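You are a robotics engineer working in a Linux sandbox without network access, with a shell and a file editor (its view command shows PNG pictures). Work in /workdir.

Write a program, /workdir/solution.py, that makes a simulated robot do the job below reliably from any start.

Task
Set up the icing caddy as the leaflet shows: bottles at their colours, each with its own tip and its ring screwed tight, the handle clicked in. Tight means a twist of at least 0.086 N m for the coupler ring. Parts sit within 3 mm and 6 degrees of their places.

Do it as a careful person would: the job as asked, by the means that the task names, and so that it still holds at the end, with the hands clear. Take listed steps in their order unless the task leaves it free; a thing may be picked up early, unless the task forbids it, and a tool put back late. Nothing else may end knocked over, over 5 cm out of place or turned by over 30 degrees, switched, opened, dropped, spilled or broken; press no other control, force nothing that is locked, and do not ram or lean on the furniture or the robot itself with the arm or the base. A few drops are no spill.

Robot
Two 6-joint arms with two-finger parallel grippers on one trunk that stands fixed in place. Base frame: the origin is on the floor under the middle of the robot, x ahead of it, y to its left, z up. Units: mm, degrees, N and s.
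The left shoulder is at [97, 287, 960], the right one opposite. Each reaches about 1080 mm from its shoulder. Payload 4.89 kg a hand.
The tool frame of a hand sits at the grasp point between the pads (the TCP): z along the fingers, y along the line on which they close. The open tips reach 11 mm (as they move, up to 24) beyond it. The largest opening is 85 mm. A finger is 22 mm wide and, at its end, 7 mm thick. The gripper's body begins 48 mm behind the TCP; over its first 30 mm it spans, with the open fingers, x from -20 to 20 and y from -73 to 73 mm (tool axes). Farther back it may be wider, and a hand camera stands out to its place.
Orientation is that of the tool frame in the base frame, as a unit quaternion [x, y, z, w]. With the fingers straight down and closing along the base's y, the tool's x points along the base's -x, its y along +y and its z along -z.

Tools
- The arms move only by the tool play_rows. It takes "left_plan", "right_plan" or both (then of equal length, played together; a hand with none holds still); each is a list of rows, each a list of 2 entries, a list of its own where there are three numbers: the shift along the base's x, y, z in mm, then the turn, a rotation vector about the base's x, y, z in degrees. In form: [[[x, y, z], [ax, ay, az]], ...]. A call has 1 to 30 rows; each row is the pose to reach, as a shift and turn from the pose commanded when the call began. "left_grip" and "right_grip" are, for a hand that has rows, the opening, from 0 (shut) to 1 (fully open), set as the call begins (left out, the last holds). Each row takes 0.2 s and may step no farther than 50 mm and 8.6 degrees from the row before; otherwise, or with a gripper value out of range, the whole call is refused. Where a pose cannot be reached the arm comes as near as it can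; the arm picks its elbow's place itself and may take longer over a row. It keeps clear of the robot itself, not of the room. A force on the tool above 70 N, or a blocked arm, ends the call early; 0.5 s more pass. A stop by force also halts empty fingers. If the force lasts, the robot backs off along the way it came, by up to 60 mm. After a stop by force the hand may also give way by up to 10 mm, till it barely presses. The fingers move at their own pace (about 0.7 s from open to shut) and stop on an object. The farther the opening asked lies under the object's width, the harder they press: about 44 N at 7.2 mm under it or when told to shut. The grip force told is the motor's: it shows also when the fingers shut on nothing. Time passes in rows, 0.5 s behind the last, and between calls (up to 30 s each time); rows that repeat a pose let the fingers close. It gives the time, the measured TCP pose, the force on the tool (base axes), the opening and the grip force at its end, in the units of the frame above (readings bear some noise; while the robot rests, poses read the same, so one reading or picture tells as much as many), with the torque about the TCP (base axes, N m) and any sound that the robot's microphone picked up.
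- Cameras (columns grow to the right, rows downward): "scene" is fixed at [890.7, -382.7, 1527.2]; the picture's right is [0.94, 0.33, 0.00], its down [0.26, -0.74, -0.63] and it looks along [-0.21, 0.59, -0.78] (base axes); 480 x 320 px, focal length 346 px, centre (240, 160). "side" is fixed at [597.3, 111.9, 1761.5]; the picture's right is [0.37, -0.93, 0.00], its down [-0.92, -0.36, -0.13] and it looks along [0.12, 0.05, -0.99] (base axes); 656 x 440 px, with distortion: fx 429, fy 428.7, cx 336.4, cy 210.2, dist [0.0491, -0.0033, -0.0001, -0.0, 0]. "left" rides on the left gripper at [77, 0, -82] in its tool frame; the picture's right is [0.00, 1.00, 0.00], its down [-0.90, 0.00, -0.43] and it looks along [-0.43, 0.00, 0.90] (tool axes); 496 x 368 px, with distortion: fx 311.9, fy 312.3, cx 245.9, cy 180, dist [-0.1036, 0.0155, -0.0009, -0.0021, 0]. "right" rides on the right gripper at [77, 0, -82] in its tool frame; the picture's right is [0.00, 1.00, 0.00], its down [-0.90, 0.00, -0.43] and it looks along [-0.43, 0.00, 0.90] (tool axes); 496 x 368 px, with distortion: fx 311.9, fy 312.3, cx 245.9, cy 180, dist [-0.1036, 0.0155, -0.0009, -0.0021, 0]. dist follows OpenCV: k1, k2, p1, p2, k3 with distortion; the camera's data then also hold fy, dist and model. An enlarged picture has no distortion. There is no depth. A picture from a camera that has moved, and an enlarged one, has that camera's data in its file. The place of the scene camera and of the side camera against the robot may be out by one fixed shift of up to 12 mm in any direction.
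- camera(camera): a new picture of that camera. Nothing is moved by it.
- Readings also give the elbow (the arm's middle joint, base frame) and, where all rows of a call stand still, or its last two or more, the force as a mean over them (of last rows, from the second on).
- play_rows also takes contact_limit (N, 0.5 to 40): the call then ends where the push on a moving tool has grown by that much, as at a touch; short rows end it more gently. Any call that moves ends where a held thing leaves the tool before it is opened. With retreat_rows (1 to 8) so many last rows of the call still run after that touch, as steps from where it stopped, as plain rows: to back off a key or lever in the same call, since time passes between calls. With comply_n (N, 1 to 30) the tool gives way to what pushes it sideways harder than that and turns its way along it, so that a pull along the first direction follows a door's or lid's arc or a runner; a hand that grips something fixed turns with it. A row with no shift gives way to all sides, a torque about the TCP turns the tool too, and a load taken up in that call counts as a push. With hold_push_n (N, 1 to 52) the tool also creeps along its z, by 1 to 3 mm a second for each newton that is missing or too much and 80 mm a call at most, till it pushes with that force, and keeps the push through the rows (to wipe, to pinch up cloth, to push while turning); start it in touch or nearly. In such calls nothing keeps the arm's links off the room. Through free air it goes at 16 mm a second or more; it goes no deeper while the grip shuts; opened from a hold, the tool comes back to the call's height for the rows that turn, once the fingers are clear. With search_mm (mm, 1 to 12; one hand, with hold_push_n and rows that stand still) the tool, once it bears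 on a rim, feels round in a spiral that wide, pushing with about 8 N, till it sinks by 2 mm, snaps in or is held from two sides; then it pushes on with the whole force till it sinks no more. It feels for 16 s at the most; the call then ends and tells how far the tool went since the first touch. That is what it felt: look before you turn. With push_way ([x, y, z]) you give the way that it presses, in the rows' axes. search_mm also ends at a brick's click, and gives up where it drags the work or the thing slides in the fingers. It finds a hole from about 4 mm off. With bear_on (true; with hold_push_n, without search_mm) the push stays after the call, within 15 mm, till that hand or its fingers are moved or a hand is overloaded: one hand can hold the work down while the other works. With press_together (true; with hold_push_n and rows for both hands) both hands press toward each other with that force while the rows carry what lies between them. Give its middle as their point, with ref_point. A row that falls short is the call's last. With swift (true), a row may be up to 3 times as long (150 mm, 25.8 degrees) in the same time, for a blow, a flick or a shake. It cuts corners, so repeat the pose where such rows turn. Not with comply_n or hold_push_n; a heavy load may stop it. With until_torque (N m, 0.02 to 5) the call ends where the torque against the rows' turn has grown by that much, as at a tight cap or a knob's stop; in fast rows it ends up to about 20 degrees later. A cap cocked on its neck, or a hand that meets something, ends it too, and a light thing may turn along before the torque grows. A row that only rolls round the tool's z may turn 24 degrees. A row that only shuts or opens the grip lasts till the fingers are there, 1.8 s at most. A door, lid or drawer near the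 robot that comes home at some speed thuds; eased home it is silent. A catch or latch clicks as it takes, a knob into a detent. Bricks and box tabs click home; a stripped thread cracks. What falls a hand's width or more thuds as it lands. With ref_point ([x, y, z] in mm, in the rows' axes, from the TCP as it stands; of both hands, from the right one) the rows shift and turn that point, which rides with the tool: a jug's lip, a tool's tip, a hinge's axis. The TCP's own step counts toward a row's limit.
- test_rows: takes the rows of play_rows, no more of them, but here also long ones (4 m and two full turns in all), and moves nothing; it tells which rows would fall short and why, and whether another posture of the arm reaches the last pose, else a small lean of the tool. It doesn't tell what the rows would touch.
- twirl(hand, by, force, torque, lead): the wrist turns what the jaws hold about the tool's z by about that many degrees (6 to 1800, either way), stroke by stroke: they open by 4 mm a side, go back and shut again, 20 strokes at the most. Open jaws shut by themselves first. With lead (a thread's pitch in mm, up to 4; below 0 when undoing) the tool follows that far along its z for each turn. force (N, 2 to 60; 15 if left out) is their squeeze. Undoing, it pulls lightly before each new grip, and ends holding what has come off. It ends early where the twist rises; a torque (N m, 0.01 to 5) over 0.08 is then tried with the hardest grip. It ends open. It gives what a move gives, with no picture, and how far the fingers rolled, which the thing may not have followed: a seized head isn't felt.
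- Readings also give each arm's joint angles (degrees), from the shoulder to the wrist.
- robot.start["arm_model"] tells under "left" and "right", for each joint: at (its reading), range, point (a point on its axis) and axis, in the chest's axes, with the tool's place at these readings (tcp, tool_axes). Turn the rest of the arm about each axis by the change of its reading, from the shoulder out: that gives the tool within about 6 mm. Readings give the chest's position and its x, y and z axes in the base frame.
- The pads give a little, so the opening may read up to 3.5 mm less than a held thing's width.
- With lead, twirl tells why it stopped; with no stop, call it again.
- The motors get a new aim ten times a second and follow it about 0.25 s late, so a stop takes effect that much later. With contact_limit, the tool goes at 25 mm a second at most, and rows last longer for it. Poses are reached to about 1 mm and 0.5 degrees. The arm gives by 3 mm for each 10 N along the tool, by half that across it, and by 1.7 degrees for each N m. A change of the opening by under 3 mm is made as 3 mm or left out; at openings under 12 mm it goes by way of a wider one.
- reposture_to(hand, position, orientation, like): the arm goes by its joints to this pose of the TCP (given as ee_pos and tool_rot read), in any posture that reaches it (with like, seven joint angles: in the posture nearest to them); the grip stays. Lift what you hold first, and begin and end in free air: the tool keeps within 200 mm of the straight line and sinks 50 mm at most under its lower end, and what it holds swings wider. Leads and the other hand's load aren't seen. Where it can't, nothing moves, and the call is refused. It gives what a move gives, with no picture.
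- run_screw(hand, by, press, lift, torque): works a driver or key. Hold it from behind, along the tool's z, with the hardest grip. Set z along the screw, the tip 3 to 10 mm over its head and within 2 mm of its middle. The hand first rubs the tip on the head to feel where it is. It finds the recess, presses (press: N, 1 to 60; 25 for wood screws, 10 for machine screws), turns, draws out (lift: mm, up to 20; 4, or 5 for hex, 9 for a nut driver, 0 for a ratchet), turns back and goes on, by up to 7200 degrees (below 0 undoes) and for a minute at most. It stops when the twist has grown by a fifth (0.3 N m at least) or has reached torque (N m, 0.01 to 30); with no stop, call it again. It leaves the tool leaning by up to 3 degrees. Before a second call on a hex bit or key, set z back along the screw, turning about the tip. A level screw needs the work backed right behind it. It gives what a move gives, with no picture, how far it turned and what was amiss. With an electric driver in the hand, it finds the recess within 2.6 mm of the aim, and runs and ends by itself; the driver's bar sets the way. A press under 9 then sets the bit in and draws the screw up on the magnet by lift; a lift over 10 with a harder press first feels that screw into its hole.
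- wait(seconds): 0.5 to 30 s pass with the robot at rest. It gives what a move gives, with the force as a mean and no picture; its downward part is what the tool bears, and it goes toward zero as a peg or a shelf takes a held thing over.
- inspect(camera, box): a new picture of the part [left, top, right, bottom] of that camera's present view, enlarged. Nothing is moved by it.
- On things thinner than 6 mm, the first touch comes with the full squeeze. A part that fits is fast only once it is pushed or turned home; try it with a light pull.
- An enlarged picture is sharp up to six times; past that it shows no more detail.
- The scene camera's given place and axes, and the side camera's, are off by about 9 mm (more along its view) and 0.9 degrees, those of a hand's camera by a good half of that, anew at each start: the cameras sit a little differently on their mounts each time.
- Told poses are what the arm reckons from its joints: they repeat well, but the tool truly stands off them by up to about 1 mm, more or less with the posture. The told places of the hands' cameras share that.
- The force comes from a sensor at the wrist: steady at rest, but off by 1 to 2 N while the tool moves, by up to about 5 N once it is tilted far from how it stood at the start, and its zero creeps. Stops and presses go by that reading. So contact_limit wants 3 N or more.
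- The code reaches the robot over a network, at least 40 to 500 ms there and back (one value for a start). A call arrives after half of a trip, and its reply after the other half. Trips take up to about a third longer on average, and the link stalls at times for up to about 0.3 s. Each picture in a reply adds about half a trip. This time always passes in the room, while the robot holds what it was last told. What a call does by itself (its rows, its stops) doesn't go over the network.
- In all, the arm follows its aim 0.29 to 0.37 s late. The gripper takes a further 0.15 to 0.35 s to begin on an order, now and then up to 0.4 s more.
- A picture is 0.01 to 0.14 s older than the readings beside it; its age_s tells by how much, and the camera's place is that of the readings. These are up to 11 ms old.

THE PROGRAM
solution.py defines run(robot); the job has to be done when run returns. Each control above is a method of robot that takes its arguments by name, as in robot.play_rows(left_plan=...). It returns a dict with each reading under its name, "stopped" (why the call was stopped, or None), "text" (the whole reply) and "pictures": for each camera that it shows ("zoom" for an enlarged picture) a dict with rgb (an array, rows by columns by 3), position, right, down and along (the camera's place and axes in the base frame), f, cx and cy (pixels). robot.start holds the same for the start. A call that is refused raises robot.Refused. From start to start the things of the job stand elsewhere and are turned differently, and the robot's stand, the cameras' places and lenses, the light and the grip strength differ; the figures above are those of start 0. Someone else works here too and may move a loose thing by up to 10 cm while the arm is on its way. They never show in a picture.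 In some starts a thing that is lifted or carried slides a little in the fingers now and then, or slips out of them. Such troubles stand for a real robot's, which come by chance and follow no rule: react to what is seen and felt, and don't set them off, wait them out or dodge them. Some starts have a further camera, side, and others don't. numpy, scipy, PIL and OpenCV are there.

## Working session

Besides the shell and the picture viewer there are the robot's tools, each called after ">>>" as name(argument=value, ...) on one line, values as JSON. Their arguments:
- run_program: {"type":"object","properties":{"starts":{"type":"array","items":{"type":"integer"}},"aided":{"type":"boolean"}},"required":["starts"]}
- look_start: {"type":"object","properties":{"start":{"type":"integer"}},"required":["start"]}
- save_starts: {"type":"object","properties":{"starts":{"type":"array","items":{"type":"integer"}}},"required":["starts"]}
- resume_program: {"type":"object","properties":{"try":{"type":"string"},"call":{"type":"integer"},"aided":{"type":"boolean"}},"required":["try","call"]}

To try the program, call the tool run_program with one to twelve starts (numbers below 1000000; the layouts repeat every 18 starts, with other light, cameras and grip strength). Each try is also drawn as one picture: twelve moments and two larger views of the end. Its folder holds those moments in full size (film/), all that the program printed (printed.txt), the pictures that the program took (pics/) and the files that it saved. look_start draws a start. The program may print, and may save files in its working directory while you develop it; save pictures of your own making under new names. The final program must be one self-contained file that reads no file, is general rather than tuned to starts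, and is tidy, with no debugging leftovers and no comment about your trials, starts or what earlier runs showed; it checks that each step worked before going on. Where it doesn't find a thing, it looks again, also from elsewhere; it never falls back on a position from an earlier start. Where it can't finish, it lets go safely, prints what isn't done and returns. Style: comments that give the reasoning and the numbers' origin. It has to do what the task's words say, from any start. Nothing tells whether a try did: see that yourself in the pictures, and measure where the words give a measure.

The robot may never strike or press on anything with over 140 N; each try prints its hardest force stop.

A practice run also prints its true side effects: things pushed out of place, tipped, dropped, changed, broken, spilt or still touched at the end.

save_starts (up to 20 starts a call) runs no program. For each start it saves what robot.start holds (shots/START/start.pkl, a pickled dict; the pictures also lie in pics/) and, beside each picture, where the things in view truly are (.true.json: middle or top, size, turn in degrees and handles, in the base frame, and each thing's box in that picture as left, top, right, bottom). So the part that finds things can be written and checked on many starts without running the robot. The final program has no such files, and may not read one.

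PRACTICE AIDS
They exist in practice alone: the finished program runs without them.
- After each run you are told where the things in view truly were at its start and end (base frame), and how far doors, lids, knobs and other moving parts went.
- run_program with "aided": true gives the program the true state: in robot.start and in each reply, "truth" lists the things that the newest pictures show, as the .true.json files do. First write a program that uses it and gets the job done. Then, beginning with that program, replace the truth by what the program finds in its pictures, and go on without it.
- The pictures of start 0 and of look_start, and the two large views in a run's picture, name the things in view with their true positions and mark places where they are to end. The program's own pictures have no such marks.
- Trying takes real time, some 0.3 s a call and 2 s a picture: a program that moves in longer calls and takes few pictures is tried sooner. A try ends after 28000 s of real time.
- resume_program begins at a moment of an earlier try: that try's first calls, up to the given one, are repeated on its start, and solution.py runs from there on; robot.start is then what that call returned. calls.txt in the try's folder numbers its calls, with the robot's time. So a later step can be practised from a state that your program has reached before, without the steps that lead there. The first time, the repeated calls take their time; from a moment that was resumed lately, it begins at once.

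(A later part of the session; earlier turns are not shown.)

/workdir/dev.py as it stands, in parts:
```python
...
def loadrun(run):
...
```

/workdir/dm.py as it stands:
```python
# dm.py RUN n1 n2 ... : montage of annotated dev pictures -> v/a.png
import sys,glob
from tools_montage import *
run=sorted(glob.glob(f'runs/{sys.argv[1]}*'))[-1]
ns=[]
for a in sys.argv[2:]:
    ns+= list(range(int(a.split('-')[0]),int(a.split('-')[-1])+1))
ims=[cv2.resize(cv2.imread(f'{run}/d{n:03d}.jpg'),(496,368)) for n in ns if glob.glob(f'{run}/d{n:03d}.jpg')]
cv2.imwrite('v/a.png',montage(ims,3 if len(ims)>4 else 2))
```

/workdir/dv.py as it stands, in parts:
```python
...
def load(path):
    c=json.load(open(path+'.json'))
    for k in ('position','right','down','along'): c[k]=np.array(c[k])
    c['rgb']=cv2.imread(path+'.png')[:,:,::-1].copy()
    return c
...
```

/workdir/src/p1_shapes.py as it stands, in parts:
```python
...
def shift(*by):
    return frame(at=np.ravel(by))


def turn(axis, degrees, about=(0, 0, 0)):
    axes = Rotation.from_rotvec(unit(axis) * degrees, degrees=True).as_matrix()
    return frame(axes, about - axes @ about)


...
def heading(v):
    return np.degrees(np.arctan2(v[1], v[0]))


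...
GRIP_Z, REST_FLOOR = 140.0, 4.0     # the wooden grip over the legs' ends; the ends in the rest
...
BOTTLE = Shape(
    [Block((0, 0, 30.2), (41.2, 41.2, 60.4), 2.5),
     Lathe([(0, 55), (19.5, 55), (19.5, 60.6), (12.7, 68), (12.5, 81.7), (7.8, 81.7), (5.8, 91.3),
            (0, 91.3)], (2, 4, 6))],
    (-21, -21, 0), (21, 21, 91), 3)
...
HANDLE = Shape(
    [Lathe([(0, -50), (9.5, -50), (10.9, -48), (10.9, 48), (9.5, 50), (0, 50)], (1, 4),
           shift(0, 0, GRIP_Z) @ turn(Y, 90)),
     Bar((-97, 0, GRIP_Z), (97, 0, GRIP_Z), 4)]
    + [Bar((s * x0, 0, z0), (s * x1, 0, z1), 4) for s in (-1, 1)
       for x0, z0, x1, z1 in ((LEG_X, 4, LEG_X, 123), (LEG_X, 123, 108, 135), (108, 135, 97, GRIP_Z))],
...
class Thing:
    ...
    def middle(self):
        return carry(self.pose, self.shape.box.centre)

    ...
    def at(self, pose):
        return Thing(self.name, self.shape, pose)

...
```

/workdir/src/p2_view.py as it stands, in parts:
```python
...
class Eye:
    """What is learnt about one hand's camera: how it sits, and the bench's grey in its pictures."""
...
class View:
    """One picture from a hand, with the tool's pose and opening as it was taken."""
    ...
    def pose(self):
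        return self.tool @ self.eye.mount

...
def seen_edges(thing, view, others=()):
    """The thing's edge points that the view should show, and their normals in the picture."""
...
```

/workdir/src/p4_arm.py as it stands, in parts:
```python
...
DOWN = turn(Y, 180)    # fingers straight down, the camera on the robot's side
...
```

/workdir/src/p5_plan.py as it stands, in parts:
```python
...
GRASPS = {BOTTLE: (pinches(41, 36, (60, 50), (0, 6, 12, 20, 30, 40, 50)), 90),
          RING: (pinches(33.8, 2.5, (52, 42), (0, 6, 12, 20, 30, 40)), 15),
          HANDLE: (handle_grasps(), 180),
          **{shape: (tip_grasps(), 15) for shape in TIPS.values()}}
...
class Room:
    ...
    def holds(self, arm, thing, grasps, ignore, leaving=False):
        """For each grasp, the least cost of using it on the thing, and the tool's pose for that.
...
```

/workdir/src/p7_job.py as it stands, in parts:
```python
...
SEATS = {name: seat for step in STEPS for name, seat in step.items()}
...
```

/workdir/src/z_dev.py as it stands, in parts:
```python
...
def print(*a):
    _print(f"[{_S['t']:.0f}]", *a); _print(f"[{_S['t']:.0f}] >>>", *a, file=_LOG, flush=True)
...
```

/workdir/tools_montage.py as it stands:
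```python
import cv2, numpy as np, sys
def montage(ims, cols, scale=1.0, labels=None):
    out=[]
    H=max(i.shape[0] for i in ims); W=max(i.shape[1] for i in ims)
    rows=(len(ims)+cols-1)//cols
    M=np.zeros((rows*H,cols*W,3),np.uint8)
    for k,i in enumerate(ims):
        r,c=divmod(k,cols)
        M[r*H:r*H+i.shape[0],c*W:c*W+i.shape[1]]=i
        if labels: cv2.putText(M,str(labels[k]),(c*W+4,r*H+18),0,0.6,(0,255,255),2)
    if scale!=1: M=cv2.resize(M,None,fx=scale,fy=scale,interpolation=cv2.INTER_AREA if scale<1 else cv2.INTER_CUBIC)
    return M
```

```bash
cd /workdir && ls runs/017_start1 | head -20; ls runs/017_start1/film; cat runs/017_start3/log.txt | cut -c1-190 | tail -60
```

```text
calls.txt
d001.jpg
d002.jpg
d003.jpg
d004.jpg
d005.jpg
d006.jpg
d007.jpg
d008.jpg
d009.jpg
d010.jpg
d011.jpg
d012.jpg
d013.jpg
d014.jpg
d015.jpg
d016.jpg
d017.jpg
d018.jpg
d019.jpg
00_0s.png
01_40s.png
02_107s.png
03_159s.png
04_266s.png
05_371s.png
06_578s.png
07_799s.png
08_1018s.png
09_1202s.png
10_1483s.png
11_1710s.png
[692]   refit blue ring d [0. 0. 0.] turn [0. 0. 0.] m -0.02 #60
[692] >>> Setback: the blue ring isn't where it was.
[731]       caddy:0.37/0.14/0.12 leaflet:0.80/0.34/0.32 rest:0.67/0.42/0.14 rack:0.55/0.34/0.27 pink ring:0.54/0.47/0.14 green ring:0.47/0.14/0.11
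[731] survey 7 level 739.1 wall 570 mount [-9.1  0.8  8.7] cpu 76
[731]       caddy [936. 200. 759.]; leaflet [1201.  215.  863.]; rest [966. 475. 756.]; rack [988. -42. 750.]; pink ring [846.  73. 748.]; green ring [781. -80. 748.]; handle [966. 474. 819.
[731] SCREW blue ring
[743]   refit caddy d [-0.1  0.3  1. ] turn [0. 0. 0.] m 0.43 #61
[743]   refit blue ring d [0. 0. 0.] turn [0. 0. 0.] m -0.02 #62
[743] >>> Setback: the blue ring isn't where it was.
[782]       caddy:0.36 leaflet:0.80/0.35 rest:0.65/0.16 rack:0.58/0.38/0.32 pink ring:0.57/0.53/0.13 green ring:0.53/0.13/0.10
[782] survey 8 level 738.9 wall 570 mount [-9.1  0.8  8.7] cpu 85
[782]       caddy [936. 201. 759.]; leaflet [1202.  215.  863.]; rest [966. 475. 756.]; rack [988. -42. 750.]; pink ring [846.  73. 747.]; green ring [781. -80. 747.]; handle [966. 475. 818.
[782] SCREW blue ring
[794]   refit caddy d [-0.1 -0.1  1.1] turn [0. 0. 0.] m 0.43 #63
[794]   refit blue ring d [0. 0. 0.] turn [0. 0. 0.] m -0.01 #64
[794] >>> Setback: the blue ring isn't where it was.
[833]       caddy:0.36 leaflet:0.79/0.34/0.32 rest:0.67/0.16/0.14 rack:0.57/0.31 pink ring:0.56/0.43/0.08 green ring:0.43/0.08/0.08
[833] survey 9 level 739.0 wall 570 mount [-9.1  0.8  8.7] cpu 93
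[833]       caddy [936. 200. 759.]; leaflet [1202.  215.  863.]; rest [966. 475. 756.]; rack [988. -42. 750.]; pink ring [846.  73. 747.]; green ring [781. -80. 747.]; handle [966. 474. 818.
[833] SCREW blue ring
[844]   refit caddy d [0.1 0.  1.1] turn [0.  0.  0.1] m 0.42 #65
[844]   refit blue ring d [0. 0. 0.] turn [0. 0. 0.] m -0.02 #66
[844] >>> Setback: the blue ring isn't where it was.
[885]       caddy:0.37/0.13/0.12 leaflet:0.79/0.34/0.33 rest:0.67/0.16/0.12 rack:0.55/0.31/0.29 pink ring:0.54/0.52/0.12 green ring:0.52/0.12/0.10
[885] survey 10 level 738.9 wall 570 mount [-9.1  0.8  8.7] cpu 101
[885]       caddy [936. 201. 759.]; leaflet [1201.  215.  863.]; rest [966. 475. 756.]; rack [988. -42. 750.]; pink ring [846.  73. 747.]; green ring [781. -80. 747.]; handle [966. 475. 818.
[885] SCREW blue ring
[896]   refit caddy d [ 0.  -0.2  1.2] turn [ 0.   0.  -0.1] m 0.43 #67
[896]   refit blue ring d [0. 0. 0.] turn [0. 0. 0.] m -0.01 #68
[896] >>> Setback: the blue ring isn't where it was.
[934]       caddy:0.36 leaflet:0.79/0.34/0.32 rest:0.67/0.17/0.14 rack:0.60/0.33 pink ring:0.57/0.52/0.10 green ring:0.52/0.10/0.08
[934] survey 11 level 739.2 wall 570 mount [-9.1  0.8  8.7] cpu 110
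[934]       caddy [936. 200. 759.]; leaflet [1201.  215.  863.]; rest [965. 475. 756.]; rack [987. -42. 750.]; pink ring [846.  73. 748.]; green ring [781. -80. 748.]; handle [965. 474. 819.
[934] SCREW blue ring
[945]   refit caddy d [ 0.2 -0.   0.6] turn [0. 0. 0.] m 0.43 #69
[945]   refit blue ring d [0. 0. 0.] turn [0. 0. 0.] m -0.01 #70
[945] >>> Setback: the blue ring isn't where it was.
[983]       caddy:0.37/0.13/0.12 leaflet:0.79/0.34/0.32 rest:0.68/0.43/0.14 rack:0.56/0.33/0.33 pink ring:0.56/0.46/0.11 green ring:0.46/0.11/0.09
[983] survey 12 level 739.1 wall 570 mount [-9.1  0.8  8.7] cpu 117
[983]       caddy [936. 200. 759.]; leaflet [1201.  215.  863.]; rest [966. 475. 756.]; rack [988. -42. 750.]; pink ring [846.  73. 748.]; green ring [780. -80. 748.]; handle [966. 474. 819.
[983] SCREW blue ring
[993]   refit caddy d [-0.  -0.   0.7] turn [0. 0. 0.] m 0.42 #71
[993]   refit blue ring d [0. 0. 0.] turn [0. 0. 0.] m -0.00 #72
[993] >>> Setback: the blue ring isn't where it was.
[1033]       caddy:0.36/0.11 leaflet:0.78/0.37/0.32 rest:0.65/0.41/0.16 rack:0.58/0.38/0.32 pink ring:0.57/0.52/0.13 green ring:0.52/0.13/0.10
[1033] survey 13 level 738.9 wall 570 mount [-9.1  0.8  8.7] cpu 125
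[1033]       caddy [936. 201. 759.]; leaflet [1201.  215.  863.]; rest [966. 475. 756.]; rack [988. -42. 750.]; pink ring [846.  73. 747.]; green ring [781. -80. 747.]; handle [966. 475. 818
[1033] SCREW blue ring
[1045]   refit caddy d [-0.1 -0.1  1. ] turn [0.  0.  0.1] m 0.42 #73
[1045]   refit blue ring d [0. 0. 0.] turn [0. 0. 0.] m -0.02 #74
[1045] >>> Setback: the blue ring isn't where it was.
[1084]       caddy:0.36 leaflet:0.80/0.33 rest:0.66/0.20/0.14 rack:0.55/0.37/0.30 pink ring:0.57/0.49/0.09 green ring:0.49/0.09/0.09
[1084] survey 14 level 739.1 wall 570 mount [-9.1  0.8  8.7] cpu 134
[1084]       caddy [936. 201. 759.]; leaflet [1201.  215.  863.]; rest [966. 475. 756.]; rack [987. -42. 750.]; pink ring [846.  73. 748.]; green ring [780. -80. 748.]; handle [966. 475. 819
[1084] SCREW blue ring
[1096]   refit caddy d [ 0.2 -0.2  1. ] turn [0.  0.  0.1] m 0.42 #75
[1096]   refit blue ring d [0. 0. 0.] turn [0. 0. 0.] m -0.01 #76
[1096] >>> Setback: the blue ring isn't where it was.
[1104] >>> Not done: blue ring, pink ring, green ring, handle.
[1104] end cpu 134
```

View /workdir/start0/pics/000_scene.png

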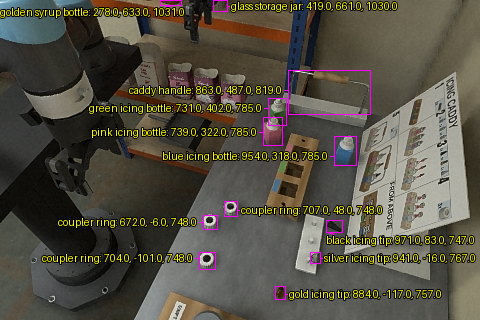

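```bash
cd /workdir && grep -n -A8 "SCREW" runs/016_start5/log.txt | cut -c1-260 | head -30; grep -n -A40 "TAKE handle" runs/016_start5/log.txt | cut -c1-200 | head -50
```

```text
grep: runs/016_start5/log.txt: No such file or directory
grep: runs/016_start5/log.txt: No such file or directory
```

```bash
cd /workdir && python - <<'E'
import glob,json,pickle
import numpy as np
for s in range(18):
    T={}
    for f in glob.glob(f'shots/{s}/pics/*.true.json'):
        d=json.load(open(f))
        L=d if isinstance(d,list) else d.get('things',d)
        for t in L: T[(t['name'],tuple(np.round(t.get('centre',t.get('middle',[0,0,0])),-1)))]=t
    if s==0: print(list(T.values())[0])
    out=[]
    for (n,c),t in sorted(T.items(), key=lambda x:x[0][0]):
        if any(k in n for k in ('icing','coupler','caddy handle')):
            cc=t.get('centre'); out.append(f"{n.replace(' icing','').replace('coupler ','').replace('bottle','b').replace('caddy handle','H')}({cc[0]:.0f},{cc[1]:.0f}{',L' if t.get('tilt',0)>30 else ''}{',R' if 'tip' in n and cc[2]>762 else ''})")
    print(s,' '.join(out))
E
```

```text
{'name': 'pink icing bottle', 'centre': [739.0, 322.0, 785.0], 'size': [42.0, 42.0, 91.0], 'yaw': -54.0, 'tilt': 0, 'foot_top_z': [740.0, 831.0], 'box': [162, 256, 209, 324]}
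0 black tip(971,83,L) blue b(954,318) H(863,487) ring(672,-6) ring(707,48) ring(704,-101) gold tip(884,-117) green b(731,402) pink b(739,322) silver tip(941,-16,R)
1 black tip(925,161) blue b(946,310) H(824,447) ring(785,7) ring(704,29) ring(667,-81) gold tip(1017,-40) green b(747,357) pink b(846,372) silver tip(973,75)
2 black tip(945,100,R) blue b(982,451) H(867,579) ring(758,248) ring(754,170) ring(793,3) gold tip(982,-26,L) green b(788,476) pink b(766,373) silver tip(728,66)
3 black tip(983,8,R) blue b(965,385) H(966,473) ring(846,73) ring(882,-21) ring(781,-80) gold tip(921,-132) green b(823,201) pink b(825,374) silver tip(987,-42,R)
4 black tip(908,180) blue b(1030,441) H(809,531) ring(686,122) ring(742,33) ring(666,-23) gold tip(928,12) green b(678,342) pink b(859,442) silver tip(844,25,R)
5 black tip(783,103) blue b(894,499) H(834,584) ring(741,193) ring(661,166) ring(736,-13) gold tip(790,-43) green b(684,376) pink b(807,484) silver tip(749,48)
6 black tip(759,173) blue b(785,439) H(799,532) ring(701,177) ring(712,41) ring(742,-55) gold tip(800,-60) green b(743,333) pink b(708,430) silver tip(856,25,R)
7 black tip(866,-2) blue b(991,266) H(849,479) ring(744,124) ring(753,59) ring(718,-43) gold tip(773,-109) green b(736,383) pink b(877,382) silver tip(957,-34,R)
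8 black tip(800,23) blue b(923,372) H(912,486) ring(657,179) ring(668,-29) ring(726,-108) gold tip(831,-134) green b(732,160) pink b(777,380) silver tip(912,55)
9 black tip(901,23,R) blue b(869,398) H(798,471) ring(690,-2) ring(832,-73) ring(720,-92) gold tip(908,-99,R) green b(676,283) icing caddy(836,200) pink b(730,385) silver tip(729,119)
10 black tip(856,75,R) blue b(1023,430) H(806,548) ring(677,117) ring(713,43) ring(773,74) gold tip(938,-135) green b(741,418) pink b(826,428) silver tip(799,-15)
11 black tip(928,80) blue b(930,282) H(901,467) ring(717,82) ring(727,-61) ring(758,-128) gold tip(920,-5) green b(671,237) icing caddy(836,200) pink b(818,386) silver tip(803,31)
12 black tip(954,146,R) blue b(954,276) H(808,490) ring(693,176) ring(665,-35) ring(712,-100) gold tip(791,-135) green b(735,322) pink b(732,408) silver tip(800,-28)
13 black tip(770,39,R) blue b(922,216) H(842,478) ring(705,192) ring(691,18) ring(673,-65) gold tip(913,-75) green b(744,343) pink b(881,376) silver tip(744,-32,L)
14 black tip(914,92) blue b(835,383) H(835,487) ring(681,92) ring(654,-80) ring(671,19) gold tip(815,-162) green b(671,295) pink b(748,376) silver tip(757,-77)
15 black tip(856,125,R) blue b(929,357) H(777,568) ring(742,241) ring(658,204) ring(684,39) gold tip(781,-61) green b(696,327) icing caddy(836,300) pink b(774,479) silver tip(937,223)
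16 black tip(756,112) blue b(931,426) H(914,529) ring(837,77) ring(719,60) ring(768,-16) gold tip(827,-45) green b(741,273) icing caddy(886,250) pink b(808,437) silver tip(846,19)
17 black tip(903,91,L) blue b(928,489) H(830,570) ring(656,232) ring(672,131) ring(682,46) gold tip(828,-42) green b(675,399) pink b(693,478) silver tip(980,50)
```

```bash
cd /workdir && grep -n -A32 -m1 "TAKE handle" runs/017_start1/log.txt | cut -c1-220; grep -A7 -m2 "SCREW" runs/017_start1/log.txt | cut -c1-330
```

```text
177:[1267] TAKE handle left cost 14.3 open 50 lean 24 yaw 1 -> lean 24 yaw -93 [833.5 200.8 761. ]
178-[1272]   refit handle d [-0.3  0.3  0. ] turn [0.  0.  0.2] m 0.46 #114
179-[1283]   in hand handle d [ 1.4 -0.  -1.5] turn 0.3 m 0.33->0.35 w 21.6 g 38.0 #115 TRUE d [ 0.1 -1.7 -0.2] tilt 0 (believed 0)
180-[1292]   in hand handle d [-3.4  0.   2. ] turn -1.7 m 0.33->0.40 w 21.6 g 37.8 #116 TRUE d [-1.4 -2.9 -0.5] tilt 2 (believed 0)
181-[1292]   refit caddy d [-0.2  0.7  0.1] turn [ 0.   0.  -3.4] m 0.57 #117
182-[1301]     l [831.8 201.5 925.5] F [-0.3 -1.   0. ] Tz 0.03 w 21.6 g 37.9 | touch 
183-[1301]   lowered 20.0
184-[1305]   in hand handle d [-3.6 -0.   2.1] turn -1.8 m 0.32->0.41 w 21.6 g 37.7 #118 TRUE d [-1.2 -2.8 -0. ] tilt 2 (believed 0)
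185-[1305]   refit caddy d [-0.2  0.   0.6] turn [0. 0. 0.] m 0.53 #119
186-[1315]     l [831.5 201.5 925.6] F [ 0.3 -1.2  0.5] Tz 0.03 w 21.6 g 37.5 | touch 
187-[1315]   lowered 19.5
188-[1318]   in hand handle d [-3.7 -0.   1.8] turn -1.9 m 0.32->0.40 w 21.6 g 38.0 #120 TRUE d [-1.6 -3.2  0.1] tilt 2 (believed 0)
189-[1318]   refit caddy d [-0.1  0.3 -0.3] turn [ 0.  0. -0.] m 0.53 #121
190-[1328]     l [830.2 201.1 925.7] F [ 0.  -0.9  0.6] Tz -0.02 w 21.6 g 37.8 | touch 
191-[1328]   lowered 19.9
192-[1330] >>> Setback: the handle didn't go into its place.
193-[1336]   in hand handle d [-1.3 -0.   0.7] turn -0.6 m 0.42->0.42 w 21.6 g 38.1 #122 TRUE d [-0.2 -4.5 -0.5] tilt 3 (believed 0)
194-[1348]     l [ 706.   288.5 1080.2] F [ 0.6 -0.1 -0.2] Tz 0.0 w 85.1 g 0.1 |  ['heard: thud, thud']
195-[1379] >>> Setback: the rest isn't in sight.
196-[1420] >>> Setback: the rest isn't in sight.
197-[1459] >>> Setback: the rest isn't in sight.
198-[1498] >>> Setback: the rest isn't in sight.
199-[1539] >>> Setback: the rest isn't in sight.
200-[1578]       caddy:0.48 leaflet:0.75/0.39/0.34 rest:0.19/0.18/0.11 caddy:0.46 leaflet:0.76/0.34/0.29 rest:0.16/0.14/0.13 caddy:0.48 leaflet:0.76/0.37/0.31 rest:0.17/0.17/0.16 caddy:0.48 leaflet:0.77/0.30/0.29 rest:0.
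201-[1578] survey 11 level 741.3 wall 543 mount [-0.5  2.3  8.6] cpu 135
202-[1578]       caddy [833. 201. 761.]; leaflet [1116.  246.  865.]; rest [ 631. -278.  758.]; rack [857. -24. 752.]
203-[1578] >>> Setback: the handle isn't in sight.
204-[1621] >>> Setback: the rest isn't in sight.
205-[1661] >>> Setback: the rest isn't in sight.
206-[1700] >>> Setback: the rest isn't in sight.
207-[1709] >>> Not done: handle.
208-[1709] end cpu 152
[943] SCREW blue ring
[945]   refit caddy d [-0.1  0.1 -0.3] turn [0. 0. 0.] m 0.57 #90
[945]   refit blue ring d [0.1 0.1 0. ] turn [ 0. -0. -0.] m 0.40 #91
[1018]     l [836.3 135.4 848.7] F [ 0.3 -0.9 -0.5] Tz -0.01 w 51.3 g 0.1 | the twist at the wrist rose to the torque asked for ['fingers rolled: 718.0', 'strokes: 7', 'stopped: the twist at the wrist rose to the torque asked for']
[1020]   refit blue bottle d [-0.2  0.4  0. ] turn [-0.  -0.   0.2] m 0.51 #92
[1020]   refit blue ring d [ 0.   0.  -0.8] turn [0. 0. 0.] m 0.36 #93
[1020] TAKE pink ring left cost 5.5 open 52 lean 6 yaw -15 -> lean 6 yaw 42 [837.1 267.9 828.5]
[1024]   refit pink ring d [-0.  -0.1  0. ] turn [ 0.  0. -0.] m 0.47 #94
--
[1063] SCREW pink ring
[1066]   refit caddy d [-0.  -0.1  0.1] turn [ 0.  0. -0.] m 0.58 #100
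[1066]   refit pink ring d [0.2 0.2 0. ] turn [ 0. -0. -0.] m 0.36 #101
[1142]     l [836.5 266.8 849.2] F [ 0.6 -0.3 -0.3] Tz -0.01 w 49.9 g 0.0 | the twist at the wrist rose to the torque asked for ['fingers rolled: 718.0', 'strokes: 7', 'stopped: the twist at the wrist rose to the torque asked for']
[1144]   refit pink bottle d [-0.5 -0.4 -0. ] turn [ 0.  -0.  -5.1] m 0.52 #102
[1144]   refit pink ring d [0.  0.  1.1] turn [0. 0. 0.] m 0.30 #103
[1144] TAKE green ring left cost 5.6 open 52 lean 6 yaw -30 -> lean 6 yaw 44 [836.5 201.1 828.1]
[1149]   refit green ring d [ 0.2 -0.   0. ] turn [ 0.  0. -0.] m 0.44 #104
```

```bash
cd /workdir && python dm.py 017_start1 114-117
```

```text
(no output)
```

View /workdir/v/a.png

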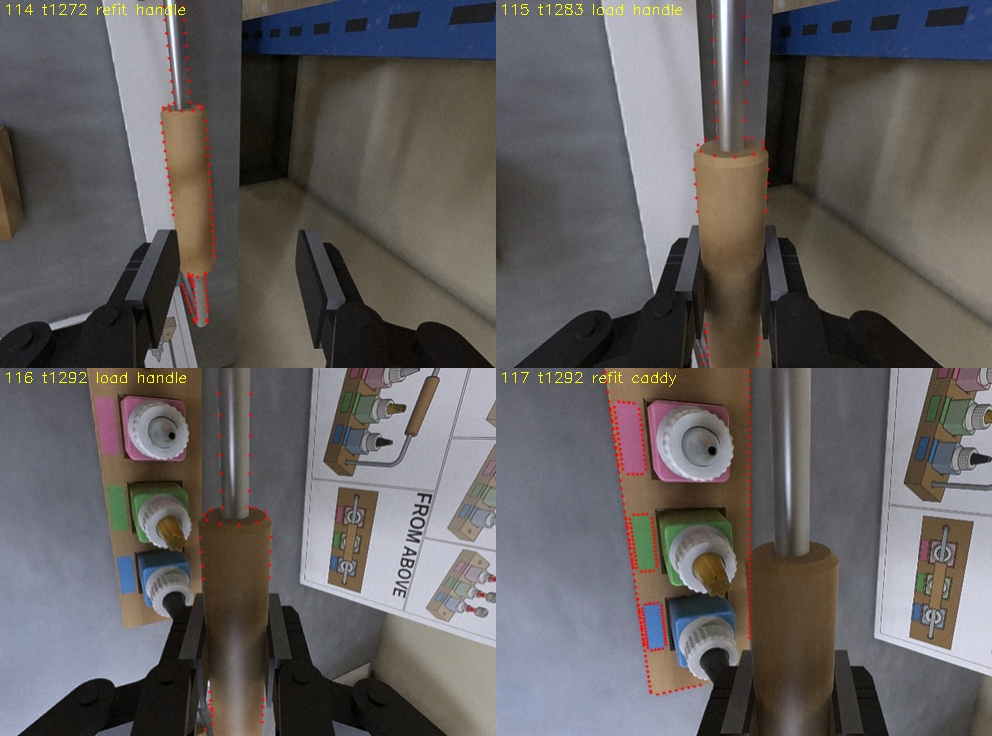

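```bash
cd /workdir && cat > t_vis.py <<'E'
from dev import *
V,job=loadrun('017_start1')
w=V[0]
print('lean  ', *[f'{l:6d}' for l in (-25,-20,-15,-10,0,10,15,20,25,30)])
for roll in (0,8,16,24,32,40):
    row=[]
    for lean in (-25,-20,-15,-10,0,10,15,20,25,30):
        g=shift(0,0,GRIP_Z)@turn(X,roll)@turn(Y,lean)@DOWN@shift(0,0,-5)
        eye=Eye(); v=View(w.picture,g,21.6,eye)
        p,n=seen_edges(Thing('h',HANDLE,np.eye(4)),v)
        low=p[p[:,2]<60]
        row.append(f'{len(low):3d}/{int(low[:,2].min()) if len(low) else 0:2d}')
    print(f'roll {roll:2d}',*row)
# why no plan in start 4
V,job=loadrun('017_start4'); b=job.bench
print({n:t.middle.round().tolist() for n,t in b.things.items()}, b.wall)
t=b.things['blue bottle']; print('heading',heading(t.pose[:3,0]))
gr=GRASPS[BOTTLE][0]
c,_=b.holds(job.left,t,gr,['blue bottle']); print(c.round(0))
c,_=b.holds(job.left,t.at(b.things['caddy'].pose@SEATS['blue bottle'][1]),gr,['blue bottle'],True); print(c.round(0))
E
python t_vis.py
```

```text
lean      -25    -20    -15    -10      0     10     15     20     25     30
roll  0  12/ 8  10/ 8   6/ 8   4/ 8   0/ 0   6/13   6/13  10/13   8/18  10/ 8
roll  8  14/ 8  11/ 8   4/ 8   2/ 8   0/ 0  14/ 8  23/ 8  24/ 8  23/ 8  22/ 8
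roll 16  11/ 8   4/ 8   0/ 0   0/ 0   0/ 0  15/ 8  25/ 8  22/ 8  22/ 8  22/ 8
roll 24  12/ 8   8/ 8   3/ 8   0/ 0   0/ 0  11/ 8  22/ 8  22/ 8  22/ 8  22/ 8
roll 32  15/ 8   9/ 8   6/ 8   3/ 8   0/ 0   9/ 8  21/ 8  22/ 8  22/ 8  22/ 8
roll 40  17/ 8  14/ 8   8/ 8   1/ 8   0/ 0   6/ 8  19/ 8  22/ 8  22/ 8  22/ 8
{'pink bottle': [837.0, 316.0, 798.0], 'green bottle': [837.0, 250.0, 798.0], 'caddy': [837.0, 250.0, 760.0], 'leaflet': [1083.0, 147.0, 864.0], 'rest': [809.0, 531.0, 757.0], 'rack': [844.0, 25.0, 751.0], 'blue bottle': [1030.0, 441.0, 786.0], 'pink ring': [742.0, 33.0, 749.0], 'green ring': [686.0, 122.0, 749.0], 'blue ring': [667.0, -23.0, 749.0], 'handle': [809.0, 531.0, 820.0], 'black tip': [908.0, 180.0, 757.0], 'gold tip': [928.0, 12.0, 757.0], 'silver tip': [844.0, 26.0, 767.0]} 626.3015299083476
heading 64.65443839753122
[inf inf inf inf inf inf inf inf inf inf inf inf inf inf inf inf inf inf inf inf inf inf inf inf inf inf]
[3. 3. 2. 2. 2. 2. 2. 2. 2. 2. 2. 2. 2. 2. 2. 2. 2. 2. 2. 2. 1. 1. 1. 1. 2. 2.]
```

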